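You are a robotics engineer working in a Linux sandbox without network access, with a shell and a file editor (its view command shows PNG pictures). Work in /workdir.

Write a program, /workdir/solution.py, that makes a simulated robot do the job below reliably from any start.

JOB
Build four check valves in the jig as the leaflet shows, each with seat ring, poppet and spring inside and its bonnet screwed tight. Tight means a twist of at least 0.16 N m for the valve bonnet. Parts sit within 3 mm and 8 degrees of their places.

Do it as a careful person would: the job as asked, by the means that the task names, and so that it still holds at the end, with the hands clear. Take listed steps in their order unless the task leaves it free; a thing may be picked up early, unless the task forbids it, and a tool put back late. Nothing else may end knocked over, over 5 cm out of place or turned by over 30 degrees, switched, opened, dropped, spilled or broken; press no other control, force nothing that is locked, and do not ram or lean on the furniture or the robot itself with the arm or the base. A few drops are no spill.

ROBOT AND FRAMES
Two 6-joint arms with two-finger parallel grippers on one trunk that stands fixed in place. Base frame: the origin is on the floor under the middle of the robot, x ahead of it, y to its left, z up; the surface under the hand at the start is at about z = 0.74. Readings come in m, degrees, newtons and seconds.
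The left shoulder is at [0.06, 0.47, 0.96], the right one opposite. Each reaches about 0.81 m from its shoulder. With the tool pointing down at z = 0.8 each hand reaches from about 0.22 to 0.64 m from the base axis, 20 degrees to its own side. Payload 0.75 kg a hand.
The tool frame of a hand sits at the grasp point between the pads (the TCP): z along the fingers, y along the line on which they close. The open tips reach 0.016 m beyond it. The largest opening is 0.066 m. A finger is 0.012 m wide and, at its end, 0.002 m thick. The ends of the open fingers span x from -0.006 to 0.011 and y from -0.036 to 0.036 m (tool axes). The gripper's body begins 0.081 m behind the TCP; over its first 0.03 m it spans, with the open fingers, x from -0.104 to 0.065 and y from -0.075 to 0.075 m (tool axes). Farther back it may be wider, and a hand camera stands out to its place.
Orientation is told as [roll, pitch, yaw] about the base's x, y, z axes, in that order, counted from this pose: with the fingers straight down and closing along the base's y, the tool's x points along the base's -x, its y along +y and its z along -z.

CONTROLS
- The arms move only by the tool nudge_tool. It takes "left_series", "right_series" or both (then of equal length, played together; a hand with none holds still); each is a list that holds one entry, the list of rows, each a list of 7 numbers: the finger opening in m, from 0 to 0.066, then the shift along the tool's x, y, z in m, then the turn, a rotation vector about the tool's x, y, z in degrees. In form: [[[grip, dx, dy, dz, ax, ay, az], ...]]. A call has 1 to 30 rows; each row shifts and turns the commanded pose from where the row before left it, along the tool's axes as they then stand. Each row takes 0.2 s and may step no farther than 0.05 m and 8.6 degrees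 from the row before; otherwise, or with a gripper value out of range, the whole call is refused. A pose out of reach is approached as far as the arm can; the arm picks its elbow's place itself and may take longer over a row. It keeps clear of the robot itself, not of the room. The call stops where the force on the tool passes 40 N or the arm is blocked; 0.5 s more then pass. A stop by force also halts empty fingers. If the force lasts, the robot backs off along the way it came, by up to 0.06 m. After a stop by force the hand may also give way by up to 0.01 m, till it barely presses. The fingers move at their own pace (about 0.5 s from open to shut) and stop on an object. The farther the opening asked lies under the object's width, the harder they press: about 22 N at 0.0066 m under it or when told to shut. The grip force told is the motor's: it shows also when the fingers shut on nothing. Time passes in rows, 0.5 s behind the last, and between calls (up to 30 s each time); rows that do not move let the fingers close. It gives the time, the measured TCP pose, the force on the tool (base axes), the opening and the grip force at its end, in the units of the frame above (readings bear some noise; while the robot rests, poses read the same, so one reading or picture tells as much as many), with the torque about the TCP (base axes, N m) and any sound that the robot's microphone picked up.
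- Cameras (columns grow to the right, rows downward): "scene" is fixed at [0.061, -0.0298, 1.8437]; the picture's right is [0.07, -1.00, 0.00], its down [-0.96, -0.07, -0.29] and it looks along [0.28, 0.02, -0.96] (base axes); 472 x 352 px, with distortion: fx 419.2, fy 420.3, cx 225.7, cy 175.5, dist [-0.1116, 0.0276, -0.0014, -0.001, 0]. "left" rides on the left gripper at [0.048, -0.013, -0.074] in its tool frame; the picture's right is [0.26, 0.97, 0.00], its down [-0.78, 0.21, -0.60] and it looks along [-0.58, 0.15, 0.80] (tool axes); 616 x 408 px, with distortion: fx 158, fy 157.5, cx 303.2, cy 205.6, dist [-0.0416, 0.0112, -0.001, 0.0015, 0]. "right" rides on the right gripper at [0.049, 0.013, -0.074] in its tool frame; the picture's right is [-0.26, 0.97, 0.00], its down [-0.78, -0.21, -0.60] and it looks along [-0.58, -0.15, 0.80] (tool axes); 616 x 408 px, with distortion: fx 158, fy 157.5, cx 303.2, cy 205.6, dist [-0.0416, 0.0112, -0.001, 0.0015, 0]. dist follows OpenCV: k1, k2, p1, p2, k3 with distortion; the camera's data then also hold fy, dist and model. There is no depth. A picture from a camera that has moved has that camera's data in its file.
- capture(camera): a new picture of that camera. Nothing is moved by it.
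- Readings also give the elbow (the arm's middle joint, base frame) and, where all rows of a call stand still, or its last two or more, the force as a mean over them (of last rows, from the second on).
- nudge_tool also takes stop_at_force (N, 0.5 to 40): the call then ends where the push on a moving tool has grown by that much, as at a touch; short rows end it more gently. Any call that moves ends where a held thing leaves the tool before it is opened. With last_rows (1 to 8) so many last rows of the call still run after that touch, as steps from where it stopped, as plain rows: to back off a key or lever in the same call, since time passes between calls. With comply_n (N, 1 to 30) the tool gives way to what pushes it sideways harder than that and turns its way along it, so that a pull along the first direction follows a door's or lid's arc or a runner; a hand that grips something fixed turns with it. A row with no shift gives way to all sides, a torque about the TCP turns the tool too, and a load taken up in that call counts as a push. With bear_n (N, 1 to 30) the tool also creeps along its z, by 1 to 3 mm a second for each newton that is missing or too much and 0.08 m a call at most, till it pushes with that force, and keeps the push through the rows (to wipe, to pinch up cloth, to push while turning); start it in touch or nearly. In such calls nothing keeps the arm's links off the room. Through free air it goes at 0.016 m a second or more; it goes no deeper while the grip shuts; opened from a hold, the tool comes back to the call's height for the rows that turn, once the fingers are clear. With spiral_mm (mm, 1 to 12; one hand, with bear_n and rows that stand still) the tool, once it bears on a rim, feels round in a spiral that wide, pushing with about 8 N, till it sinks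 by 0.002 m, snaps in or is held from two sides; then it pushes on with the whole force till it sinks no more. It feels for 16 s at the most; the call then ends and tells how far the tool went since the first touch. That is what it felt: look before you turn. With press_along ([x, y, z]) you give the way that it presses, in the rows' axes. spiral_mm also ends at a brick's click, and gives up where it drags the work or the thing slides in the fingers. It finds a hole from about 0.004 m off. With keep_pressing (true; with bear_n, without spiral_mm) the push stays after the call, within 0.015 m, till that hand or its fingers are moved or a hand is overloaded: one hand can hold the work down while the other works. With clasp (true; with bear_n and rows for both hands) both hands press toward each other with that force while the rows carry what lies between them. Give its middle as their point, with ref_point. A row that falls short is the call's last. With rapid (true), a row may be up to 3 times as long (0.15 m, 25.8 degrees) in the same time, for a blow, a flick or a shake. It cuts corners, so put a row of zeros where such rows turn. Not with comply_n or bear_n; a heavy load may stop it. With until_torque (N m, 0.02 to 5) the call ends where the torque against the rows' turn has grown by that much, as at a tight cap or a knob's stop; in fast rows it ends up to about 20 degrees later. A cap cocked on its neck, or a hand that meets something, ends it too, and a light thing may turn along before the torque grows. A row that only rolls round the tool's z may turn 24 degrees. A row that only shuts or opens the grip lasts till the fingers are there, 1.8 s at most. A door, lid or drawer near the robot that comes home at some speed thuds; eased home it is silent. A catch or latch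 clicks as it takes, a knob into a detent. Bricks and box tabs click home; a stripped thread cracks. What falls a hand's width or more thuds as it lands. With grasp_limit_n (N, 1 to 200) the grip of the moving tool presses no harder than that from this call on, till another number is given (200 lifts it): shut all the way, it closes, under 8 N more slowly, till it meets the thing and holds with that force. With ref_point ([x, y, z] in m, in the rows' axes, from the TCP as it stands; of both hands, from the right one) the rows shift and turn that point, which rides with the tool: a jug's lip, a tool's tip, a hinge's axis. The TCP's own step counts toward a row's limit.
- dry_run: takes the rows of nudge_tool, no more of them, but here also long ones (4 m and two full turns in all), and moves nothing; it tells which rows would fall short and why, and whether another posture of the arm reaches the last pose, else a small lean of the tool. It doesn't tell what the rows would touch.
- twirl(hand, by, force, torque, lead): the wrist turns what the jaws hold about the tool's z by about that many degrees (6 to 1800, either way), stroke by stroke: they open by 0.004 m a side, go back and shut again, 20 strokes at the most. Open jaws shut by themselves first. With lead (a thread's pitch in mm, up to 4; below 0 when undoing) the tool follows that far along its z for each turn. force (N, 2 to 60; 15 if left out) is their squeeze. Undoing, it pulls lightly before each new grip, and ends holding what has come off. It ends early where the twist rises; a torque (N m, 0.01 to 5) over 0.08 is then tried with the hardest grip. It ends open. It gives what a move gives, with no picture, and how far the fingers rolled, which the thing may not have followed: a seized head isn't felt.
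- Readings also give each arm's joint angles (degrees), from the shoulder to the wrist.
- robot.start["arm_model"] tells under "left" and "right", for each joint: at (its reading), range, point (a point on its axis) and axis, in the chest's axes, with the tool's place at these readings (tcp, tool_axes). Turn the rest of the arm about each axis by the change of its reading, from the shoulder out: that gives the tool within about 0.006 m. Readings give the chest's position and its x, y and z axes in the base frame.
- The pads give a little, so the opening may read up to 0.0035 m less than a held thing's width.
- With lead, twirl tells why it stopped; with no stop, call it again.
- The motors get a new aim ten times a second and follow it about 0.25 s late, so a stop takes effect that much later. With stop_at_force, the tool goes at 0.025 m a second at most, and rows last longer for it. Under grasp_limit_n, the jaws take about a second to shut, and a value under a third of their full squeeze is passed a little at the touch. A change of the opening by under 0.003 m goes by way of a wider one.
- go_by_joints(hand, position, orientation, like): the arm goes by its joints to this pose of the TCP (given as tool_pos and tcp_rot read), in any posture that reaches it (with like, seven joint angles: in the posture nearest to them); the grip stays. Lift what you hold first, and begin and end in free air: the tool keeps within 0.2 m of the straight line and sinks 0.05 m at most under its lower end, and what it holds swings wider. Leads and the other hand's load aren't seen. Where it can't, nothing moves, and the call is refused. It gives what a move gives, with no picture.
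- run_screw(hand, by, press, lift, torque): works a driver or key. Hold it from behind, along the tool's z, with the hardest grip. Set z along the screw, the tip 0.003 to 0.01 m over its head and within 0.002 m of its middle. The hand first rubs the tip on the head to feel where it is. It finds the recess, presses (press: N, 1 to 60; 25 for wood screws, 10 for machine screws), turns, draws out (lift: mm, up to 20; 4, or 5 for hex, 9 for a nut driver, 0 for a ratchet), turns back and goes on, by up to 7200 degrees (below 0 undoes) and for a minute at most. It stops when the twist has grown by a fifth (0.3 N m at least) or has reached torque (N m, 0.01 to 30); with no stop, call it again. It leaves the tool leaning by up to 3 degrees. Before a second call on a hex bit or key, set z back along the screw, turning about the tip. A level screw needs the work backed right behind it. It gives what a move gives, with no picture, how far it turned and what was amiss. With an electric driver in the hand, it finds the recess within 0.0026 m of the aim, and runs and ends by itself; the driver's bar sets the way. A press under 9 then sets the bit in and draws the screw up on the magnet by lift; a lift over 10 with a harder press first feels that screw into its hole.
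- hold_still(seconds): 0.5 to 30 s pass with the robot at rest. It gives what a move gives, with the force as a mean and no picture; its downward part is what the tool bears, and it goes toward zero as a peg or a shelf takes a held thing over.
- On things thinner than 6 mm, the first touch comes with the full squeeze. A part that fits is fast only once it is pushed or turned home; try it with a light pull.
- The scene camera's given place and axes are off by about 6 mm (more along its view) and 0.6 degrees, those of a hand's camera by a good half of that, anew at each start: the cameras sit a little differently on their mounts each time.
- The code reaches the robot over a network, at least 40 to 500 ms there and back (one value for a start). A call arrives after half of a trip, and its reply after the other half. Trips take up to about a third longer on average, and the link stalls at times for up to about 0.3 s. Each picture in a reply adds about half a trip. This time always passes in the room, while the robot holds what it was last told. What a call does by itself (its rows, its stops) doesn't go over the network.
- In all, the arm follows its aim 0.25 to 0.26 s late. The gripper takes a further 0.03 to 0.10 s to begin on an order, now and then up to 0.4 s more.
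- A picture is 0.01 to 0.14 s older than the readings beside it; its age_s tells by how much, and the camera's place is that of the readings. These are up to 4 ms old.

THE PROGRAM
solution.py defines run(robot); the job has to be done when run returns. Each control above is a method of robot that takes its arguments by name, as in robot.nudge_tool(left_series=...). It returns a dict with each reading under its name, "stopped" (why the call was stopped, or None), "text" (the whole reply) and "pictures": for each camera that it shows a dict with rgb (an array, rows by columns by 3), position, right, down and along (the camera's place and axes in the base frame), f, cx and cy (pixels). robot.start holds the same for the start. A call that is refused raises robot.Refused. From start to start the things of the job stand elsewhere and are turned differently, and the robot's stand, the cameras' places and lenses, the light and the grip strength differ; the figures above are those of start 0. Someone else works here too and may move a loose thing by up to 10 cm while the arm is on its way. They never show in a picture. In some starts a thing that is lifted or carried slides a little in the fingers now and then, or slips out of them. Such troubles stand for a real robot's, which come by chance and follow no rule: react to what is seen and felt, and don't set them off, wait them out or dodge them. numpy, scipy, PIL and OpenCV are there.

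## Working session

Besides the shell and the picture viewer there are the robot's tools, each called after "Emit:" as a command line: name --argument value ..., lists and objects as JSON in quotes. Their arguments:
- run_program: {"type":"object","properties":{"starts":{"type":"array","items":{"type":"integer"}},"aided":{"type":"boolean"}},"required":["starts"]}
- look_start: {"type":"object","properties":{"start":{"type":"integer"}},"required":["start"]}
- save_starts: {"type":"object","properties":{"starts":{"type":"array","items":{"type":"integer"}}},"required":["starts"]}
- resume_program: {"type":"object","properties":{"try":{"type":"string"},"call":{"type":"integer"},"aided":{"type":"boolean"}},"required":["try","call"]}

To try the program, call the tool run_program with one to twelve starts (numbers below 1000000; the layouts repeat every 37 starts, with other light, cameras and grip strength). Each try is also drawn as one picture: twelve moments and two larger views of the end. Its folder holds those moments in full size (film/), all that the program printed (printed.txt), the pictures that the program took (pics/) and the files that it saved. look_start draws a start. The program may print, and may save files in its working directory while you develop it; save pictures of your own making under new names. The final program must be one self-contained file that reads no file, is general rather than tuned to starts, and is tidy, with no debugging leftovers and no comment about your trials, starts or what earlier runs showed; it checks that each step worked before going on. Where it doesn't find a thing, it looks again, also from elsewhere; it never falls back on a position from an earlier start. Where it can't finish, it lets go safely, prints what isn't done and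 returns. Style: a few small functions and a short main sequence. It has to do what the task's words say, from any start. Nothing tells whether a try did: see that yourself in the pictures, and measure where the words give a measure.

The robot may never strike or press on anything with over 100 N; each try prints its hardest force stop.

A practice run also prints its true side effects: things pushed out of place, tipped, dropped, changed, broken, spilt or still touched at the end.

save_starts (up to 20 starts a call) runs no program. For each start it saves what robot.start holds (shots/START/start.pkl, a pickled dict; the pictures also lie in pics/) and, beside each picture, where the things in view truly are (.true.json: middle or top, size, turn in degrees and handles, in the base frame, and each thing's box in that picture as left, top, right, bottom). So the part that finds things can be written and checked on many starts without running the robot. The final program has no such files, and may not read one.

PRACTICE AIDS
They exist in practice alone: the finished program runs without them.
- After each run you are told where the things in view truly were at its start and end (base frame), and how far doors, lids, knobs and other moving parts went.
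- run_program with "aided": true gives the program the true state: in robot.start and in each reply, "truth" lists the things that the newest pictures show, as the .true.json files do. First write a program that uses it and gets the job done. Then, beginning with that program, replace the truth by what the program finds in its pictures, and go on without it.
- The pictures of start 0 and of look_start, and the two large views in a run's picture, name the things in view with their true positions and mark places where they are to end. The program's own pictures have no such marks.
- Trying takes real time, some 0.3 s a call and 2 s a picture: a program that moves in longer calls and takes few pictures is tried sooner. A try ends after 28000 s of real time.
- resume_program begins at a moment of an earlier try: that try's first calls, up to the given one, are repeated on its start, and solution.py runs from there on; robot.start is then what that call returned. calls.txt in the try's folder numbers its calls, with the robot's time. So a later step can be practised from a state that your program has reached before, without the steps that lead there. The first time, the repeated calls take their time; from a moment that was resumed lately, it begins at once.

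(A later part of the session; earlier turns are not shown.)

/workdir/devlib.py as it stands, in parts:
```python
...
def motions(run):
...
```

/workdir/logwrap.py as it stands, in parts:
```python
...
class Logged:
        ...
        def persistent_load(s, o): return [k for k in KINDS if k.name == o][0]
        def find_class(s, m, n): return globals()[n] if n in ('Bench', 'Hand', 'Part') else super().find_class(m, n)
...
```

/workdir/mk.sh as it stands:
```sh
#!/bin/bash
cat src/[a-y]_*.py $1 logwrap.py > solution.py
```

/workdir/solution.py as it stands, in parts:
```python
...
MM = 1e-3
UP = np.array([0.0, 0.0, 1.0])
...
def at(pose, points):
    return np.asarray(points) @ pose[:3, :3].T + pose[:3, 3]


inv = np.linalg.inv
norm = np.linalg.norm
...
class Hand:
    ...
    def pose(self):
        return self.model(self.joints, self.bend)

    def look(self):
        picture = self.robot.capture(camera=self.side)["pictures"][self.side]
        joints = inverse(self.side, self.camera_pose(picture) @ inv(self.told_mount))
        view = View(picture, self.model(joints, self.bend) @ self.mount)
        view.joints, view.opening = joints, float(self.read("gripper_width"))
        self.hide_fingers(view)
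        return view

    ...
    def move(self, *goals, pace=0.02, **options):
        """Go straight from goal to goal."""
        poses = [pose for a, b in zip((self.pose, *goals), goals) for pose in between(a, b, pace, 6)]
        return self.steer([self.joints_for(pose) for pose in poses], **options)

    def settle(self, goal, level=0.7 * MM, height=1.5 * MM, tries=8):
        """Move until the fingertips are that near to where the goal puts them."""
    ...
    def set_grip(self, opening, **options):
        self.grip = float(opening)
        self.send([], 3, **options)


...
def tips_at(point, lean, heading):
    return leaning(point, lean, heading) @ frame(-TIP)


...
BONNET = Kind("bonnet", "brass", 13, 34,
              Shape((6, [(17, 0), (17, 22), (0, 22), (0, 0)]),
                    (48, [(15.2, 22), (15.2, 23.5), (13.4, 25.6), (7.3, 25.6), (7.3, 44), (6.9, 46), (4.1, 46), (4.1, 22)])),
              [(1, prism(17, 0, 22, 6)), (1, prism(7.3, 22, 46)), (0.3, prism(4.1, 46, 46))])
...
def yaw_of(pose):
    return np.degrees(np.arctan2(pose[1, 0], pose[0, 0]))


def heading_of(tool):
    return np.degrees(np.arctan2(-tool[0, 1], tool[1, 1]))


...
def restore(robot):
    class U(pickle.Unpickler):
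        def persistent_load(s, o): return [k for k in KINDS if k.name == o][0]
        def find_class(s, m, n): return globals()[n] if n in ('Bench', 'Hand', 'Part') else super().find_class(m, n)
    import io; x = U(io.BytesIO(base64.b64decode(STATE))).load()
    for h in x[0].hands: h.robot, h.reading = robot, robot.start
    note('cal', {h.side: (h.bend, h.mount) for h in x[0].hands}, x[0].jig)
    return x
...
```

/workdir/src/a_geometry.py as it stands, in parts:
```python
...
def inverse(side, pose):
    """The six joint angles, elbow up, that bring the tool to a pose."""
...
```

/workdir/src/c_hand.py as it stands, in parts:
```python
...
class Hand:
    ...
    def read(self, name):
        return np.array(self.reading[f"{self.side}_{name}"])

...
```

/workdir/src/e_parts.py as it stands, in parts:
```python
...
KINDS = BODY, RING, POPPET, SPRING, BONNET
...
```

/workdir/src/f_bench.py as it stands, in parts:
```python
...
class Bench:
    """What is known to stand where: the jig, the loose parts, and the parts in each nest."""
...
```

```bash
cd /workdir && cat e6.py logwrap.py state.py devlib.py t30.py
```

```text
def park(h): h.move(tips_at([.33,.36*h.sign,.97],0,-20*h.sign),pace=.04)
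def setup(robot):
    H=[Hand(robot,s) for s in SHOULDER]; S=[]; V=[]
    for h in H: h.jump(tips_at([.33,.36*h.sign,.97],0,-20*h.sign))
    for h in H:
        jig=calibrate(h,S); h.grip=0
        for x,y,lean,hd in ((.48,.1,20,-10),(.33,.1,8,-10),(.33,.36,8,0),(.47,.36,15,0),(.61,.36,24,0)):
            h.move(tips_at([x,y*h.sign,.94],lean,hd*h.sign),rests=1); note('survey'); V.append((h,h.look()))
        park(h)
    note('cal',{h.side:(h.bend,h.mount) for h in H},jig); print('jig',vector(jig),len(S))
    B=Bench(H,jig); F=[]
    for h,v in V: v.pose=h.model(v.joints,h.bend)@h.mount; F+=detect(v)
    F=[f for f in apart(F) if (np.abs(at(inv(jig),f[2][:3,3])[:2])>(.135,.055)).any()]
    for k in KINDS: B.loose+=[Part(k,p) for l,kk,p in F if kk is k][:4]
    return B
def mm(p): return (np.asarray(p)*1e3).round(1)
def tr(robot,p):
    if not robot.truth: return None
    t=min(robot.truth,key=lambda t:norm(np.array(t['centre'])-p)); return t['name'],t['centre'],t['foot_top_z'],t['tilt'],t['yaw']
def flat(pose): return frame(pose[:3,3],np.radians(yaw_of(pose))*UP)
def pick(B,h,part,lean,heading):
    k=part.kind; h.grip=k.grip_width+16*MM
    B.travel(h,tips_at(part.pose[:3,3]+(k.height+.04)*UP,lean,heading)); note('hover',k.name,part.pose); v=h.look()
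    like,_,pose=min(detect(v,[k]),key=lambda f:norm(f[2][:3,3]-part.pose[:3,3])); print(' pick',k.name,h.side,lean,heading,'like',round(like,2),mm(pose[:3,3]),mm(pose[:3,3]-part.pose[:3,3]))
    y0=yaw_of(part.pose); pose=pose@frame(turn=UP*np.radians(np.round((y0-yaw_of(pose))/60)*60))
    part.pose,sh=track(v,k,pose,[4,4,3,0,0,8*k.six_sided]); print('  ',mm(part.pose[:3,3]),round(yaw_of(part.pose),1),round(sh,2)); note('fit',k.name,part.pose)
    h.move(tips_at(part.pose[:3,3]+(k.height+.012)*UP,lean,heading),rests=1); v=h.look()
    part.pose,sh=track(v,k,part.pose,[2,2,2,0,0,3*k.six_sided]); print('  ',mm(part.pose[:3,3]),round(yaw_of(part.pose),1),round(sh,2)); note('fit',k.name,part.pose)
    if k is BONNET: heading+=(yaw_of(part.pose)-heading)%60-30
    for n in range(3):
        ok=h.settle(tips_at(part.grip_point,lean,heading),1.3*MM,.8*MM,12); v=h.look()
        part.pose,sh=track(v,k,part.pose,[1,1,1,0,0,2*k.six_sided]); miss=at(h.pose,TIP)-part.grip_point; print('  ',mm(part.pose[:3,3]),round(yaw_of(part.pose),1),round(sh,2),ok,mm(miss)); note('fit',k.name,part.pose)
        if norm(miss)<2*MM: break
    h.set_grip(0); held=inv(h.pose)@part.pose; held=frame([0,-at(held,k.grip_height*UP)[1],0])@held
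    print('   grip',h.read('gripper_width'),h.read('grasp_force')); B.loose.remove(part)
    h.move(frame(.04*UP)@h.pose,rests=1); return in_hand(h,h.look(),k,held)
def in_hand(h,v,k,held):
    tool=v.pose@inv(h.mount); pose,sh=track(v,k,tool@held,[1,1,1,3,3,3*k.six_sided]); note('fit',k.name,pose); new=inv(tool)@pose; d=vector(inv(held)@new)
    print('   held',mm(at(new,k.grip_height*UP)-TIP),'change',mm(d[:3]),np.degrees(d[3:]).round(1),round(sh,2)); v.hide(at(pose,k.shape.points)); return new
SEAT={BODY:(0,8.4),RING:(14,40),POPPET:(22,40),SPRING:(27.4,48),BONNET:(28,40)}
def locate(B,h,v,n,jig):
    for p in B.parts: v.hide(at(jig@inv(B.jig)@p.pose,p.kind.shape.points)) if p not in B.valves[n] else 0
    keep=v.hidden.copy()
    for p in B.valves[n]: v.hide(at(jig@inv(B.jig)@p.pose,p.kind.shape.points))
    seen,_,sh=track_jig(v,inv(v.pose)@jig,(5,3,2,1.5)); v.hidden=keep; new=v.pose@seen; note('jig',new)
    print('   jig',mm(at(new,NESTS[n])-at(jig,NESTS[n])),np.degrees(vector(inv(jig)@new)[3:]).round(1),round(sh,2),end=' ')
    nest=new@frame(NESTS[n]+FLOOR*UP)
    if B.valves[n]:
        body,sh=track(v,BODY,nest,[1,1,1,0,0,2]); note('fit','body',body); print('body',mm(at(inv(nest),body[:3,3])),round(sh,2),end=''); nest=body
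    print(); return new,nest
def place(robot,B,h,k,held,n,heading):
    seat,rim=np.array(SEAT[k])*MM; jig=B.jig; nest=jig@frame(NESTS[n]+FLOOR*UP)
    def goal(z,dx=0,dy=0):
        g=nest@frame([dx,dy,z])@inv(held); turn=heading-heading_of(g)
        return nest@frame([dx,dy,z],UP*np.radians(np.round(turn/60)*60 if k is BODY else turn))@inv(held)
    def where(q=None): return at(inv(nest)@h.model(h.joints if q is None else q,h.bend)@held,np.zeros(3))
    def dipped(q,depth):
        e=np.eye(6)[1]; return q+e*depth/((where(q)-where(q+e*1e-3))[2]/1e-3)
    B.travel(h,goal(rim+.025)); v=h.look(); held=in_hand(h,v,k,held); jig,nest=locate(B,h,v,n,jig); print('   at',mm(where()))
    for t in range(8):
        h.move(goal(rim+.006),rests=1)
        if t%3==0: v=h.look(); held=in_hand(h,v,k,held); jig,nest=locate(B,h,v,n,jig)
        for i in range(12):
            z=where()[2]-rim; miss=where(dipped(h.joints,z))
            if norm(miss[:2])<.5*MM and 1*MM<z<6*MM: break
            h.steer([dipped(h.joints_for(goal(rim)),-(z if 2*MM<z<5*MM else 3.5*MM))],learn=.3)
        print('   peck',i,mm(miss),round(z*1e3,1),end='')
        for i in range(4):
            h.steer([dipped(h.joints,where()[2]-rim+(3+i)*MM)],learn=0); print(' ->',mm(where()-rim*UP),end='')
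            if where()[2]<rim-1.7*MM: break
        print()
        if where()[2]<rim-1.7*MM: break
    depth={BODY:0,RING:rim-2*MM,POPPET:seat+2*MM,SPRING:seat+8*MM,BONNET:.030}[k]; stall=0
    while where()[2]>depth+1*MM and stall<3:
        z=where()[2]; h.move(goal(z-(3+stall)*MM),learn=0); stall=stall+1 if z-where()[2]<.7*MM else 0; print('   ',mm(where()),end='')
    print()
    v=h.look(); held=in_hand(h,v,k,held); jig,nest=locate(B,h,v,n,jig); print('   at',mm(where()))
    if k is BONNET: return nest,held
    h.set_grip(k.grip_width+10*MM); h.move(frame(.05*UP)@h.pose,rests=1); note('after'); h.look(); print('   truth',tr(robot,at(nest,(seat+k.height/2)*UP)))
    B.valves[n].append(Part(k,B.jig@frame(NESTS[n]+(seat+FLOOR)*UP)))
FLOOR=2*MM
def plan(B,k,n):
    best=[]; nest=B.jig@frame(NESTS[n]+SEAT[k][0]*MM*UP)
    for h in B.hands:
        for lean in LEANS:
            put=B.costs(h,at(nest,k.grip_height*UP),lean,k.grip_width+10*MM,B.valves[n])
            if k is BONNET: put=np.max([np.roll(put,s) for s in range(-6,7)],0)
            if not np.isfinite(put).any(): continue
            for p in B.loose:
                if p.kind is not k: continue
                take=B.costs(h,p.grip_point,lean,k.grip_width+16*MM,[p]); c=take[:,None]+put+lean/15
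                if k is BODY: c[np.abs((HEADINGS[:,None]-yaw_of(p.pose)-HEADINGS+yaw_of(nest)+30)%60-30)>2.5]=np.inf
                if k is BONNET: c[np.abs((HEADINGS-yaw_of(p.pose))%60-30)>2.5]=np.inf
                i,j=np.unravel_index(c.argmin(),c.shape); best.append((c[i,j],h,p,lean,HEADINGS[i],HEADINGS[j]))
    return min(best,key=first)
def run(robot):
    B=setup(robot); last=None
    n=int(np.argmin(np.abs(at(B.jig,NESTS)[:,1]+.05)))
    for k in KINDS:
        c,h,p,lean,a,b=plan(B,k,n); print('plan',k.name,n,c,h.side,lean,a,b)
        if last not in (None,h): B.travel(last,tips_at([.33,.36*last.sign,.97],0,-20*last.sign))
        last=h; r=place(robot,B,h,k,pick(B,h,p,lean,a),n,b)
    checkpoint('screw',B,h,r,n)


import pickle
np.set_printoptions(precision=4, suppress=True, linewidth=200)
LOG = []
def note(*a): LOG.append(('note', {}, {'note': a}))
class Logged:
    def __init__(s, r):
        s.r = r; s.start = r.start; s.Refused = r.Refused; LOG.append(('start', {}, r.start)); s.truth = r.start.get('truth')
    def __getattr__(s, n):
        def f(**k):
            r = getattr(s.r, n)(**k); LOG.append((n, k, r)); s.truth = r.get('truth', s.truth)
            odd = [l for l in r['text'].split('\n') if not l.startswith(('left', 'right', 'chest', 'time', 'truth', 'stops so', 'stopped'))] if n != 'capture' else []
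            if odd or r['stopped']: print('   !', len(LOG), n, r['stopped'], str(odd)[:300])
            return r
        return f
_run = run
import base64, copy
def checkpoint(name, B, *more):
    keep = [(h.robot, h.reading) for h in B.hands]
    for h in B.hands: h.robot = h.reading = None
    class P(pickle.Pickler):
        def persistent_id(s, o): return o.name if isinstance(o, Kind) else None
    import io; f = io.BytesIO(); P(f).dump((B, *more)); note('checkpoint', name, sum(n not in ('note', 'start') for n, k, r in LOG), f.getvalue())
    for h, k in zip(B.hands, keep): h.robot, h.reading = k
def restore(robot):
    class U(pickle.Unpickler):
        def persistent_load(s, o): return [k for k in KINDS if k.name == o][0]
        def find_class(s, m, n): return globals()[n] if n in ('Bench', 'Hand', 'Part') else super().find_class(m, n)
    import io; x = U(io.BytesIO(base64.b64decode(STATE))).load()
    for h in x[0].hands: h.robot, h.reading = robot, robot.start
    note('cal', {h.side: (h.bend, h.mount) for h in x[0].hands}, x[0].jig)
    return x
def run(robot):
    try: _run(Logged(robot))
    finally: pickle.dump(LOG, open('log.pkl', 'wb'))
import sys,pickle,base64
L=pickle.load(open(sys.argv[1]+'/log.pkl','rb'))
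C=[r['note'] for n,k,r in L if n=='note' and r['note'][0]=='checkpoint']
c=[c for c in C if c[1]==sys.argv[2]][-1]
open('solution.py','a').write('\nSTATE=%r\n'%base64.b64encode(c[3]).decode()); print('resume at call',c[2])
import glob,pickle,json,sys
for _f in sorted(glob.glob('/workdir/src/[a-y]_*.py')): exec(compile(open(_f).read(),_f,'exec'))
np.set_printoptions(precision=4,suppress=True,linewidth=200)
def save(n,im): cv2.imwrite(n,np.clip(im[...,::-1] if im.ndim==3 else im,0,255).astype(np.uint8))
def draw(view,items,sc=3,crop=None,gamma=1,r=4):
    rgb=view.rgb if crop is None else cv2.getRectSubPix(view.rgb,(crop[2],crop[3]),(crop[0]+(crop[2]-1)/2,crop[1]+(crop[3]-1)/2))
    o=np.array([0,0] if crop is None else crop[:2])
    im=np.clip(cv2.resize(255*(rgb/255)**gamma,None,fx=sc,fy=sc,interpolation=cv2.INTER_CUBIC),0,255).astype(np.uint8)
    for uv,col in items:
        for p in np.reshape(uv,(-1,2)):
            if np.abs(p).max()<2000: cv2.circle(im,tuple(np.round(((p-o+.5)*sc-.5)*4).astype(int).tolist()),r,col,-1,cv2.LINE_AA,2)
    return im
def tile(ims,n):
    h=max(i.shape[0] for i in ims); w=max(i.shape[1] for i in ims)
    ims=[np.pad(i,((0,h-i.shape[0]),(0,w-i.shape[1]),(0,0))) for i in ims]; ims+=[ims[0]*0]*(-len(ims)%n)
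    return np.vstack([np.hstack(ims[i:i+n]) for i in range(0,len(ims),n)])
def label(im,t):
    im=np.ascontiguousarray(im); cv2.putText(im,t,(3,13),0,.45,(0,0,0),3); cv2.putText(im,t,(3,13),0,.45,(255,255,0),1); return im
class Fake:
    def __init__(s,start): s.start=start; s.next=None
    def capture(s,camera): return s.next
def replay(run):
    L=pickle.load(open(run+'/log.pkl','rb')); rb=Fake(L[0][2]); H={h:Hand(rb,h) for h in SHOULDER}
    for n,k,r in L[1:]:
        if n=='capture':
            rb.next=r; h=H[k['camera']]; v=h.look(); v.hand=h; v.truth=r.get('truth'); yield v
        elif 'left_tool_pos' in r:
            for h in H.values(): h.reading=r
def replay(run):
    L=pickle.load(open(run+'/log.pkl','rb')); rb=Fake(L[0][2]); H={h:Hand(rb,h) for h in SHOULDER}; tag=None; jig=None
    cal=[r['note'] for n,k,r in L if n=='note' and r['note'][0]=='cal']
    if cal:
        for s,(b,m) in cal[0][1].items(): H[s].bend,H[s].mount=b,m
        jig=cal[0][2]
    for i,(n,k,r) in enumerate(L):
        if n=='note': tag=r['note']
        elif n=='capture':
            rb.next=r; h=H[k['camera']]; v=h.look(); v.hand=h; v.truth=r.get('truth'); v.tag=tag; v.jig=jig; v.i=i; tag=None; yield v
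        elif 'left_tool_pos' in r:
            for h in H.values(): h.reading=r
def motions(run):
    L=pickle.load(open(run+'/log.pkl','rb')); rb=Fake(L[0][2]); H={h:Hand(rb,h) for h in SHOULDER}
    for i,(n,k,r) in enumerate(L):
        if 'left_tool_pos' not in r or n=='start': continue
        for h in H.values(): h.reading=r
        if n=='go_by_joints':
            h=H[k['hand']]; h.aim=frame(k['position']); h.aim[:3,:3]=Rotation.from_euler('xyz',k['orientation'],degrees=True).as_matrix()@FINGERS_DOWN
        if n=='nudge_tool':
            h=H['left' if 'left_series' in k else 'right']; rows=k[h.side+'_series'][0]
            for w in rows: h.aim=h.aim@frame(w[1:4],np.radians(w[4:]))
            if r['stopped']: h.aim=h.read_pose()
            yield i,h,rows,inverse(h.side,h.aim),h.joints
def notes(run):
    L=pickle.load(open(run+'/log.pkl','rb')); out={}; last=None
    for i,(n,k,r) in enumerate(L):
        if n=='capture': last=i; out[i]=[]
        elif n=='note' and last is not None: out[last].append(r['note'])
    return out
KN={k.name:k for k in KINDS}
def overlay(v,ns):
    it=[]
    for n in ns:
        if n[0]=='fit':
            T=inv(v.pose)@n[2]; e,o=KN[n[1]].shape.seen_from(inv(T)[:3,3]); it.append((v.pixel(e[:,:3],T),(255,0,0)))
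        if n[0]=='jig': T=inv(v.pose)@n[1]; it.append((v.pixel(jig_edges(v,T)[:,:3],T),(0,0,255)))
    return it
from devlib import *
ims=[]
for run in sys.argv[1:]:
    N=notes(run)
    for v in replay(run):
        if any(n[0]=='jig' for n in N[v.i]) or (v.tag and v.tag[0]=='after'):
            u=v.pixel(TIP,inv(v.hand.mount)); ims.append(label(draw(v,[],2.2,(int(u[0])-45,int(u[1])-105,90,130)),str(v.i)))
save('v/a.png',tile(ims,8))
```

View /workdir/start0/pics/000_scene.png

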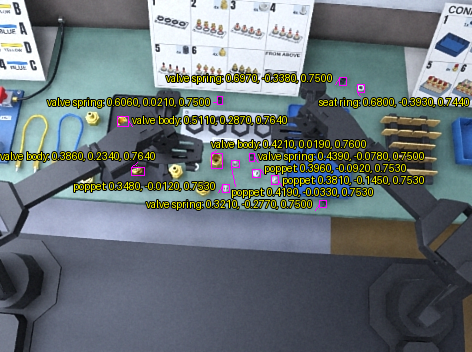

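```bash
cd /workdir && ls runs | tail -20; cat runs/015_start9/printed.txt | cut -c1-260 | head -120; ls runs/015_start9
```

```text
010_start12
010_start2
010_start3
010_start4
010_start5
010_start6
010_start7
010_start8
010_start9
011_start2
011_start3
011_start9
012_start2
012_start9
013_start2
013_start9
014_start9
015_start2
015_start7
015_start9
jig [0.5286 0.042  0.749  0.     0.     1.5852] 14
plan body 0 4.304276718684324 right 15 60 40
 pick body right 15 60 like 0.95 [389.8 -17.8 742. ] [ 1.8 -4.2  0. ]
   [390.6 -16.5 741. ] 59.5 0.71
   [390.7 -16.8 740.5] 61.0 0.71
   [390.6 -16.2 740.7] 61.3 0.72 True [ 0.9 -0.2  0.5]
   grip 0.0294 32.6
   held [ 1.  -0.1  0.5] change [ 1.  -0.1  0.7] [ 0.3 -0.3  0.1] 0.75
   held [ 1.1 -0.1  0.5] change [-0.2 -0.  -0. ] [-0.1  0.2  0.4] 0.71
   jig [-2.1 -1.4  0.2] [-0.1 -0.1 -0.1] 0.72 
   at [-0.7 -0.8 29.3]
   held [ 1.1 -0.1  0.3] change [0.  0.1 0.1] [ 0.1 -0.2 -0. ] 0.66
   jig [-0.6  0.1  0.1] [ 0.   0.1 -0. ] 0.64 
   peck 4 [0.4 0.1 8.4] 4.1 -> [0.8 0.  0.1] -> [ 0.8  0.1 -0. ] -> [ 0.8  0.1 -0. ] -> [ 0.8  0.1 -0.1]
   peck 2 [-0.2 -0.   8.4] 5.5 -> [ 0.1  0.6 -0.3] -> [-0.   0.8 -2. ]
    [-0.2  0.9  4. ]    [-0.2  0.8  1. ]    [0.5 0.  0.7]
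   held [ 1.1 -0.1  0.2] change [-0.1  0.   0.1] [-0.   0.1 -0.4] 0.58
   jig [0.5 0.5 1. ] [ 0.  -0.1  0. ] 0.7 
   at [ 0.   0.6 -0.2]
   truth ('valve body', [0.524, -0.056, 0.772], [0.752, 0.792], 0, -151.0)
plan seat ring 0 4.767525679083602 right 15 55 40
 pick seat ring right 15 55 like 1.03 [320.4 -75.2 742. ] [1.8 1.1 0. ]
   [320.8 -75.2 740.9] -0.0 0.84
   [321.4 -75.1 740.7] 0.0 0.76
   [321.  -75.1 740.1] 0.0 0.7 True [-0.3 -0.8 -0.1]
   grip 0.0192 33.6
   held [-1.8 -0.4 -0.9] change [0.6 0.2 0.5] [0. 0. 0.] 0.87
   held [-1.7 -0.4 -1. ] change [-0.1 -0.1  0.1] [-0.   0.1 -0. ] 0.84
   jig [-1.9 -0.5  0.1] [-0.1 -0.2  0.1] 0.77 body [-0.1  0.3  0.2] 0.53
   at [-0.9 -2.2 58.2]
   held [-1.7 -0.4 -1.1] change [-0.  -0.1  0.1] [-0.4 -0.1 -0. ] 0.8
   jig [-0.4  0.3 -0.1] [-0.2 -0.1 -0. ] 0.74 body [0.  0.2 0.2] 0.51
   peck 1 [ 0.3 -0.2 40. ] 1.8 -> [ 0.6 -1.1 -0.1] -> [ 0.8 -1.6 -0.1] -> [ 1.  -1.8 -0. ] -> [ 1.  -1.9 -0.1]
   peck 1 [ 0.  -0.2 40. ] 3.6 -> [ 0.2 -0.6  0. ] -> [ 0.5 -0.9  0. ] -> [ 0.5 -1.   0. ] -> [ 1.  -1.5  0. ]
   peck 3 [ 0.2 -0.2 40. ] 4.8 -> [-0.3 -0.2 -0.2] -> [-0.2 -0.3 -0.2] -> [-0.2 -0.4 -0.2] -> [ 0.1 -0.7 -0.2]
   held [-1.6 -0.4 -1.2] change [-0.1 -0.1  0.1] [-0.2 -0.1 -0. ] 0.85
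   jig [ 0.2 -0.4  0.4] [-0.1 -0.   0. ] 0.72 body [-0.   0.1  0.2] 0.53
   peck 4 [ 0.4 -0.2 40. ] 3.0 -> [1.1 0.1 0.2] -> [ 0.6  0.  -0.6] -> [ 1.  -0.2 -0.6] -> [ 1.5 -0.9 -0.4]
   peck 8 [ 0.2  0.3 40. ] 4.8 -> [ 0.8 -0.1 -0.4] -> [ 0.9 -0.2 -0.4] -> [ 1.1 -0.3 -0.4] -> [ 1.3 -0.6 -0.4]
   peck 3 [-0.4  0.3 40. ] 4.3 -> [ 0.4 -1.   0.8] -> [ 0.7 -1.1 -0.5] -> [ 0.8 -1.2 -0.5] -> [ 0.9 -1.3 -0.5]
   held [-1.5 -0.4 -1.3] change [-0.1  0.   0.1] [0.5 0.2 0. ] 0.81
   jig [ 0.2  0.3 -0.4] [-0.1 -0.  -0. ] 0.74 body [0.1 0.1 0.3] 0.56
   peck 4 [ 0.2  0.3 40. ] 3.8 -> [-0.3 -0.5 -0.1] -> [-0.3 -0.5 -0.2] -> [-0.2 -0.5 -0.2] -> [-0.2 -0.5 -0.3]
   peck 1 [ 0.1  0.3 40. ] 5.8 -> [ 0.2 -0.2 -0. ] -> [ 0.2 -0.2 -0. ] -> [ 0.3 -0.3 -0. ] -> [ 0.3 -0.4 -0. ]
    [ 1.2 -1.2 40.1]    [ 1.3 -1.4 40. ]    [ 1.4 -1.5 39.9]
   held [-1.5 -0.4 -1.3] change [ 0.1 -0.1  0.1] [-0.4 -0.1 -0. ] 0.79
   jig [ 0.1 -0.2  0.3] [ 0.  0. -0.] 0.73 body [ 0.1 -0.   0.3] 0.46
   at [ 1.4 -1.3 39.7]
   truth ('seat ring', [0.524, -0.056, 0.77], [0.766, 0.774], 0, -60.0)
plan poppet 0 3.0011456518016573 right 15 35 40
 pick poppet right 15 35 like 0.95 [ 415.7 -215.9  742. ] [ 2.9 -1.6  0. ]
   [ 414.9 -216.3  743.7] -0.0 0.69
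   [ 414.3 -216.6  744.5] -0.0 0.67
   [ 413.9 -217.   744.8] -0.0 0.68 True [ 1.3  0.2 -0. ]
   grip 0.0084 33.2
   held [ 0.8  0.2 -0.7] change [-0.   0.3  0.2] [ 0.2  0.1 -0. ] 0.75
   held [ 0.9  0.2 -0.6] change [-0.2 -0.  -0. ] [0.1 0.3 0. ] 0.71
   jig [-1.8 -0.6 -0.4] [-0.2 -0.3  0.1] 0.82 body [0.4 0.2 0.1] 0.49
   at [ 0.4  0.1 59.5]
   held [ 0.9  0.2 -0.7] change [-0. -0.  0.] [-0.2  0.1 -0. ] 0.54
   jig [-0.  -0.   0.3] [-0.1 -0.   0. ] 0.79 body [0.2 0.2 0.2] 0.51
   peck 9 [-0.2 -0.4 40. ] 3.3 -> [-0.7  0.5 -1.9]
    [-1.2  0.9 33.1]    [ 0.2 -0.5 28. ]    [ 1.  -1.7 27.8]    [ 0.2 -0.3 23.3]
   held [ 0.9  0.2 -0.7] change [-0.1 -0.1  0. ] [-0.1  0.3 -0. ] 0.47
   jig [0.1 0.2 0.6] [-0.2  0.  -0.1] 0.77 body [-0.1  0.2 -0.1] 0.45
   at [ 0.2 -0.2 23. ]
   truth ('poppet', [0.523, -0.057, 0.787], [0.774, 0.8], 0, -114.0)
plan spring 0 3.0009706388917556 right 15 30 40
 pick spring right 15 30 like 0.78 [ 467.5 -230.3  742. ] [ 0.9 -1.3  0. ]
   [ 467.4 -229.5  741.3] 0.0 0.74
   [ 468.  -229.4  741.5] 0.0 0.79
   [ 468.3 -229.4  741.6] 0.0 0.81 True [-1.2  0.3 -0.9]
   grip 0.014 32.8
   held [ 1.5 -0.  -1.2] change [-0.2 -0.2 -0.4] [-0.1  0.  -0. ] 0.47
   held [ 1.6 -0.  -1.1] change [ 0.   0.1 -0.1] [ 0.3 -0.1 -0. ] 0.48
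   jig [-1.8 -0.7 -0.3] [-0.2 -0.3  0.1] 0.82 body [-0.4  0.5  0.1] 0.56
   at [ 3.5 -3.7 69.7]
   held [ 1.6 -0.  -1. ] change [ 0.1  0.  -0.1] [ 0.1 -0.2 -0. ] 0.54
   jig [0.  0.3 0.2] [-0.1  0.  -0. ] 0.8 body [-0.3  0.5 -0.1] 0.51
   peck 4 [-0.4  0.2 48. ] 3.8 -> [-1.   0.8 -1.7] -> [-0.9  1.  -2.4]
    [-0.  -0.6 43.5]    [-0.1 -0.2 42.8]    [-0.5  0.1 41.3]    [-0.3  0.1 38.7]    [ 1.1  0.  36.3]
   held [ 1.6 -0.1 -1. ] change [ 0.1 -0.1 -0.1] [-0.2 -0.2 -0. ] 0.64
   jig [-0.1 -0.1  0.5] [-0.2 -0.   0. ] 0.72 body [-0.4  0.5 -0. ] 0.41
   at [ 1.2 -0.3 35.6]
   truth ('valve spring', [0.524, -0.056, 0.79], [0.78, 0.801], 0, 100.0)
plan bonnet 0 9.969659314587403 right 35 70 40
 pick bonnet right 35 70 like 0.86 [451.5 103.1 742. ] [ 0.8 -3.8  0. ]
   [451.6 103.9 741.1] 43.3 0.77
   [451.2 104.3 741. ] 43.6 0.78
   [451.  104.5 740.9] 43.5 0.71 True [-0.   0.2  0.6]
   grip 0.0338 32.2
   held [-0.3 -0.3 -0.7] change [ 0.1 -0.3  0.4] [ 0.2 -0.6 -0.2] 0.55
   held [-0.2 -0.2 -0.4] change [-0.1 -0.1 -0.3] [-0.5  0.7 -0.5] 0.65
   jig [-1.  -0.7  1. ] [ 0.3  0.1 -0.2] 0.79 body [-0.6  0.8 -0.3] 0.48
   at [-1.1 -4.3 68.1]
   held [-0.1 -0.3 -0.3] change [ 0.  -0.  -0.1] [ 0.   0.1 -0.1] 0.65
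   jig [-0.3  0.2  0.5] [-0.  -0.1 -0. ] 0.69 body [-0.6  0.8 -0.6] 0.45
   peck 1 [ 0.  -0.2 40. ] 3.9 -> [-0.  -0.  -1.5] -> [-0.1 -0.2 -3.9]
    [-0.   0.1 33.5]    [ 0.2 -0.3 33.3]    [ 0.4 -0.3 33. ]    [ 0.7 -0.7 33.2]
   held [-0.2 -0.3 -0.3] change [-0.2 -0.1  0. ] [-0.6  0.9  0.2] 0.61
   jig [0.1 0.3 0.2] [-0.3 -0.  -0. ] 0.59 body [-0.3  0.2 -0.2] 0.37
   at [ 0.  -0.2 32.6]
Traceback (most recent call last):
  File "solution.py", line 834, in run
    try: _run(Logged(robot))
         ~~~~^^^^^^^^^^^^^^^
  File "solution.py", line 799, in run
    checkpoint('screw',B,h,r,n)
    ~~~~~~~~~~^^^^^^^^^^^^^^^^^
  File "solution.py", line 823, in checkpoint
    import io; f = io.BytesIO(); P(f).dump((B, *more)); note('checkpoint', name, sum(n not in ('note', 'start') for n, k, r in LOG), f.getvalue())
                                 ~~~~~~~~~^^^^^^^^^^^^
_pickle.PicklingError: Can't pickle <class '<run_path>.Bench'>: import of module '<run_path>' failed
calls.txt
film
film.png
log.pkl
pics
printed.txt
solution.py
```

```bash
cd /workdir && python - <<'E'
s=open('logwrap.py').read()
s=s.replace("def persistent_id(s, o): return o.name if isinstance(o, Kind) else None","def persistent_id(s, o): return o.name if isinstance(o, Kind) else '#'+o.__name__ if isinstance(o, type) and globals().get(o.__name__) is o and 'scipy' not in o.__module__ else None")
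s=s.replace("def persistent_load(s, o): return [k for k in KINDS if k.name == o][0]","def persistent_load(s, o): return globals()[o[1:]] if o[0]=='#' else [k for k in KINDS if k.name == o][0]")
s=s.replace("        def find_class(s, m, n): return globals()[n] if n in ('Bench', 'Hand', 'Part') else super().find_class(m, n)\n","")
open('logwrap.py','w').write(s)
E
cat > t31.py <<'E'
from devlib import *
import base64,io
run='runs/015_start9'
L=pickle.load(open(run+'/log.pkl','rb'))
cal=[r['note'] for n,k,r in L if n=='note' and r['note'][0]=='cal'][0]
H={}
for i,h,rows,qa,q in motions(run): H[h.side]=h
for s,h in H.items():
    h.bend,h.mount=cal[1][s]; h.sag=inverse(s,h.aim)-h.joints; print(s,np.degrees(h.sag)); h.robot=h.reading=None
B=Bench([H['left'],H['right']],cal[2])
fits=[r['note'] for n,k,r in L if n=='note' and r['note'][0]=='fit']
print(fits[-2][1],fits[-1][1])
class P(pickle.Pickler):
    def persistent_id(s, o): return o.name if isinstance(o, Kind) else '#'+o.__name__ if isinstance(o, type) and globals().get(o.__name__) is o and 'scipy' not in o.__module__ else None
f=io.BytesIO(); P(f).dump((B,H['right'],fits[-2][2],fits[-1][2])); open('st015.txt','w').write('\nSTATE=%r\n'%base64.b64encode(f.getvalue()).decode())
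print(L[-5][0],[l for l in L if l[0]=='nudge_tool'][-1][2]['text']); print([l for l in L if l[0]=='capture'][-1][2]['truth'])
E
python t31.py; tail -3 runs/015_start9/calls.txt | cut -c1-200
```

```text
left [-0.3921 -0.582  -0.0152  0.0013 -0.0715 -0.4082]
right [-0.1933  0.2548 -0.4524  0.8584 -0.9769 -0.8407]
bonnet body
nudge_tool time_s: 271.1
left_tool_pos: [0.3348, 0.3658, 0.9979]
left_tcp_rot: [1.7, -2.3, -20.4]
left_force: [-0.5, -0.1, -0.3]
left_moment: [-0.02, -0.01, -0.01]
left_gripper_width: 0.0
left_grasp_force: 25.9
left_joint angles: [22.0, -12.3, 0.0, 115.5, -1.8, 74.6, 2.0]
left_elbow: [0.054, 0.4719, 1.2661]
right_tool_pos: [0.5245, -0.0654, 0.8091]
right_tcp_rot: [1.4, -34.0, 37.9]
right_force: [-13.7, -10.4, 11.3]
right_moment: [-0.39, 0.5, 0.01]
right_gripper_width: 0.0338
right_grasp_force: 33.0
right_joint angles: [41.2, 43.9, 0.0, 78.5, -1.1, 23.7, 3.7]
right_elbow: [0.249, -0.305, 1.1351]
right joints allow a turn about the tool's z of: [170.0, -180.0]
chest position: [-0.0003, -0.0001, 0.9599]
chest axes: [[1.0, 0.0, 0.0003], [0.0, 1.0, 0.0001], [-0.0003, -0.0001, 1.0]]
[{'name': 'valve body', 'centre': [0.525, -0.056, 0.772], 'size': [0.032, 0.037, 0.04], 'yaw': -151.0, 'tilt': 1, 'foot_top_z': [0.752, 0.792]}, {'name': 'valve body', 'centre': [0.338, 0.148, 0.76], 'size': [0.032, 0.037, 0.04], 'yaw': -106.0, 'tilt': 0, 'foot_top_z': [0.74, 0.78]}, {'name': 'valve body', 'centre': [0.613, -0.017, 0.76], 'size': [0.032, 0.037, 0.04], 'yaw': 2.0, 'tilt': 0, 'foot_top_z': [0.74, 0.78]}, {'name': 'seat ring', 'centre': [0.382, 0.089, 0.744], 'size': [0.021, 0.021, 0.008], 'yaw': 91.0, 'tilt': 0, 'foot_top_z': [0.74, 0.748]}, {'name': 'seat ring', 'centre': [0.525, -0.055, 0.77], 'size': [0.021, 0.021, 0.008], 'yaw': -60.0, 'tilt': 1, 'foot_top_z':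 [0.766, 0.774]}, {'name': 'seat ring', 'centre': [0.474, -0.37, 0.744], 'size': [0.021, 0.021, 0.008], 'yaw': 44.0, 'tilt': 0, 'foot_top_z': [0.74, 0.748]}, {'name': 'seat ring', 'centre': [0.425, -0.076, 0.744], 'size': [0.021, 0.021, 0.008], 'yaw': 151.0, 'tilt': 0, 'foot_top_z': [0.74, 0.748]}, {'name': 'poppet', 'centre': [0.333, 0.023, 0.753], 'size': [0.02, 0.02, 0.026], 'yaw': 178.0, 'tilt': 0, 'foot_top_z': [0.74, 0.766]}, {'name': 'poppet', 'centre': [0.302, -0.207, 0.753], 'size': [0.02, 0.02, 0.026], 'yaw': -58.0, 'tilt': 0, 'foot_top_z': [0.74, 0.766]}, {'name': 'poppet', 'centre': [0.525, -0.055, 0.787], 'size': [0.02, 0.02, 0.026], 'yaw': -114.0, 'tilt': 1, 'foot_top_z': [0.774, 0.8]}, {'name': 'poppet', 'centre': [0.375, -0.079, 0.753], 'size': [0.02, 0.02, 0.026], 'yaw': -177.0, 'tilt': 0, 'foot_top_z': [0.74, 0.766]}, {'name': 'valve spring', 'centre': [0.583, -0.33, 0.75], 'size': [0.016, 0.016, 0.021], 'yaw': 156.0, 'tilt': 0, 'foot_top_z': [0.74, 0.761]}, {'name': 'valve spring', 'centre': [0.333, -0.021, 0.75], 'size': [0.016, 0.016, 0.021], 'yaw': -34.0, 'tilt': 0, 'foot_top_z': [0.74, 0.761]}, {'name': 'valve spring', 'centre': [0.545, -0.169, 0.754], 'size': [0.016, 0.016, 0.021], 'yaw': 96.0, 'tilt': 0, 'foot_top_z': [0.744, 0.765]}, {'name': 'valve spring', 'centre': [0.525, -0.055, 0.79], 'size': [0.016, 0.016, 0.021], 'yaw': 100.0, 'tilt': 1, 'foot_top_z': [0.78, 0.801]}, {'name': 'valve bonnet', 'centre': [0.378, 0.242, 0.767], 'size': [0.034, 0.039, 0.046], 'yaw': -138.0, 'tilt': 0, 'foot_top_z': [0.744, 0.79]}]
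260 270.4 s nudge_tool
261 271.1 s nudge_tool
262 271.2 s capture
```

```bash
cd /workdir && cat > e8.py <<'E'
def mm(p): return (np.asarray(p)*1e3).round(1)
def tb(robot,p):
    T=[t for t in robot.truth or [] if norm(np.array(t['centre'][:2])-p[:2])<.02 and t['name'] in('valve bonnet','valve body')]
    return [(t['name'][6:],t['centre'][:2],t['foot_top_z'],t['yaw'],t['tilt']) for t in T]
def state(h,body,held):
    w=at(inv(body)@h.pose@held,np.zeros(3)); M=h.read('moment')
    return 'at %s hd %.1f F %s M %s Mz %.3f w %.1f'%(mm(w),heading_of(h.pose),h.read('force'),M,M@h.pose[:3,2],h.read('gripper_width')*1e3)
def run(robot):
    B,h,bonnet,body=restore(robot); held=inv(h.pose)@bonnet; lean=35
    z=at(inv(body),bonnet[:3,3])[2]; print('z',z,yaw_of(bonnet),heading_of(h.pose))
    def goal(hd,z): return tips_at(body[:3,3]+(z+BONNET.grip_height)*UP,lean,hd)
    hd=heading_of(h.pose)
    for s in range(14):
        for hd2 in np.arange(hd-15,5,-15):
            ok=h.move(goal(hd2+7.5,z),goal(hd2,z),learn=.3,rests=3); print('   ',ok,state(h,body,held))
        z=min(z,at(inv(body)@h.pose@held,np.zeros(3))[2])
        h.set_grip(.05); h.move(goal(40,z),goal(hd2+60,z),rests=1); h.settle(goal(hd2+60,z),1*MM,1*MM,3); v=h.look(); print(s,tb(robot,body[:3,3]))
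        h.set_grip(0); hd=hd2+60; print('  g',state(h,body,held))
E
./mk.sh e8.py; cat st015.txt >> solution.py
```

```text
(no output)
```

Emit:
resume_program --try "015_start9" --call 262 --aided true

```text
start 9: the program ran to its end; ended at 483 s after 130 calls; force stops 0; side effects: cv bonnet is still touched; picture: runs/016_start9/film.png
truly, at the start (base frame, m): valve body middle [0.351, 0.424, 0.76], turned -104.0 degrees; valve body middle [0.387, -0.016, 0.76], turned -120.0 degrees; valve body middle [0.338, 0.148, 0.76], turned -106.0 degrees; valve body middle [0.613, -0.017, 0.76], turned 2.0 degrees; seat ring middle [0.382, 0.089, 0.744], turned 91.0 degrees; seat ring middle [0.317, -0.075, 0.744], turned -55.0 degrees; seat ring middle [0.474, -0.37, 0.744], turned 44.0 degrees; seat ring middle [0.425, -0.076, 0.744], turned 151.0 degrees; poppet middle [0.333, 0.023, 0.753], turned 178.0 degrees; poppet middle [0.302, -0.207, 0.753], turned -58.0 degrees; poppet middle [0.41, -0.216, 0.757], turned -118.0 degrees; poppet middle [0.375, -0.079, 0.753], turned -177.0 degrees; valve spring middle [0.583, -0.33, 0.75], turned 156.0 degrees; valve spring middle [0.333, -0.021, 0.75], turned -34.0 degrees; valve spring middle [0.545, -0.169, 0.754], turned 96.0 degrees; valve spring middle [0.462, -0.229, 0.754], turned 88.0 degrees
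truly, at the end (base frame, m): valve body middle [0.351, 0.424, 0.76], turned -104.0 degrees; valve body middle [0.524, -0.056, 0.772], turned -152.0 degrees; valve body middle [0.338, 0.148, 0.76], turned -106.0 degrees; valve body middle [0.613, -0.017, 0.76], turned 2.0 degrees; seat ring middle [0.382, 0.089, 0.744], turned 91.0 degrees; seat ring middle [0.524, -0.056, 0.77], turned -63.0 degrees; seat ring middle [0.474, -0.37, 0.744], turned 44.0 degrees; seat ring middle [0.425, -0.076, 0.744], turned 151.0 degrees; poppet middle [0.333, 0.023, 0.753], turned 178.0 degrees; poppet middle [0.302, -0.207, 0.753], turned -58.0 degrees; poppet middle [0.524, -0.056, 0.787], turned -117.0 degrees; poppet middle [0.375, -0.079, 0.753], turned -177.0 degrees; valve spring middle [0.583, -0.33, 0.75], turned 156.0 degrees; valve spring middle [0.333, -0.021, 0.75], turned -34.0 degrees; valve spring middle [0.545, -0.169, 0.754], turned 96.0 degrees; valve spring middle [0.524, -0.056, 0.79], turned 98.0 degrees
0.3] M [-0.37  0.31 -0.08] Mz 0.016 w 38.3
    True at [-0.4  0.1 16.7] hd 25.0 F [-13.6 -14.4   8.5] M [ 0.21 -0.14  0.15] Mz -0.048 w 38.3
    True at [-0.3  0.2 16.6] hd 9.9 F [ -9.  -10.2   7.3] M [-0.11 -0.04  0.1 ] Mz -0.148 w 38.3
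9 [('body', [0.524, -0.056], [0.752, 0.792], -153.0, 0)]
  g at [-0.2  0.4 15.4] hd 70.1 F [7.6 7.6 0.1] M [-0.05 -0.28 -0.07] Mz -0.104 w 38.1
    True at [-0.3  0.5 15.5] hd 54.8 F [12.5  9.3 -5.9] M [ 0.08 -0.14 -0.04] Mz -0.006 w 38.1
    True at [-0.4  0.9 15.8] hd 40.2 F [16.6 13.2 -4.8] M [-0.13  0.27  0.01] Mz 0.035 w 38.1
    True at [-0.4  1.2 15.9] hd 24.8 F [-10.1 -11.4   4.8] M [ 0.33 -0.08  0.14] Mz 0.037 w 38.1
    True at [-0.2  0.9 15.1] hd 9.9 F [-10.1 -13.4   5.4] M [ 0.38 -0.05  0.19] Mz 0.054 w 38.1
10 [('body', [0.524, -0.056], [0.752, 0.792], -154.0, 0)]
  g at [ 0.2  0.2 14.9] hd 70.3 F [10.7  6.9 -1. ] M [-0.14  0.31  0.2 ] Mz -0.024 w 38.1
    True at [-0.6  0.4 14.7] hd 55.0 F [15.7 11.8 -3.1] M [-0.09  0.27  0.15] Mz -0.027 w 38.1
    True at [-0.5  0.6 14.7] hd 39.9 F [15.3 12.8 -2.7] M [-0.19  0.24 -0.03] Mz 0.029 w 38.1
    True at [-0.7  1.5 14.8] hd 24.7 F [ -9.8 -10.5   4.2] M [ 0.31 -0.1   0.16] Mz 0.006 w 37.8
    True at [-0.5  1.6 14.8] hd 9.8 F [-10.1 -12.5   2.8] M [ 0.33 -0.06  0.21] Mz 0.010 w 37.8
11 [('body', [0.524, -0.056], [0.752, 0.792], -153.0, 0)]
  g at [ 0.7  0.  15.5] hd 70.1 F [ 5.8  2.3 -0.5] M [-0.08  0.29  0.11] Mz 0.050 w 37.8
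    True at [ 0.4 -0.3 15.7] hd 54.9 F [15.5 12.  -5.4] M [-0.13  0.34  0.14] Mz 0.002 w 37.8
    True at [-0.1 -0.1 15.7] hd 40.1 F [16.6 13.  -5.8] M [-0.13  0.27  0.05] Mz 0.002 w 37.8
    True at [-0.3  0.1 15.5] hd 24.7 F [-11.  -12.1   3.7] M [ 0.29 -0.1   0.17] Mz -0.013 w 37.8
    True at [-0.4  0.6 15.2] hd 9.7 F [ -8.6 -12.2   2.3] M [ 0.36 -0.13  0.22] Mz 0.012 w 37.8
12 [('body', [0.524, -0.056], [0.752, 0.792], -154.0, 0)]
  g at [ 0.6 -0.2 15.2] hd 70.1 F [4.7 3.  1.1] M [-0.08  0.3   0.13] Mz 0.039 w 37.3
    True at [-0.1 -0.  14.9] hd 54.9 F [12.6  8.  -5.6] M [-0.06  0.16  0.11] Mz -0.036 w 37.3
    True at [-0.3  0.3 15.2] hd 39.8 F [12.1  9.7 -5.2] M [ 0.08  0.01 -0.01] Mz 0.047 w 37.3
    True at [-0.3  0.5 14.8] hd 24.9 F [-12.1 -12.4   5.1] M [ 0.25 -0.07  0.11] Mz 0.024 w 37.3
    True at [-0.4  0.8 14.7] hd 9.7 F [-10.4 -13.3   3. ] M [ 0.26 -0.05  0.16] Mz 0.012 w 37.3
13 [('body', [0.524, -0.056], [0.752, 0.792], -154.0, 0)]
  g at [ 0.   0.1 15.6] hd 70.2 F [-11.2  -7.    4.1] M [-0.05 -0.27 -0.11] Mz -0.066 w 36.7
```

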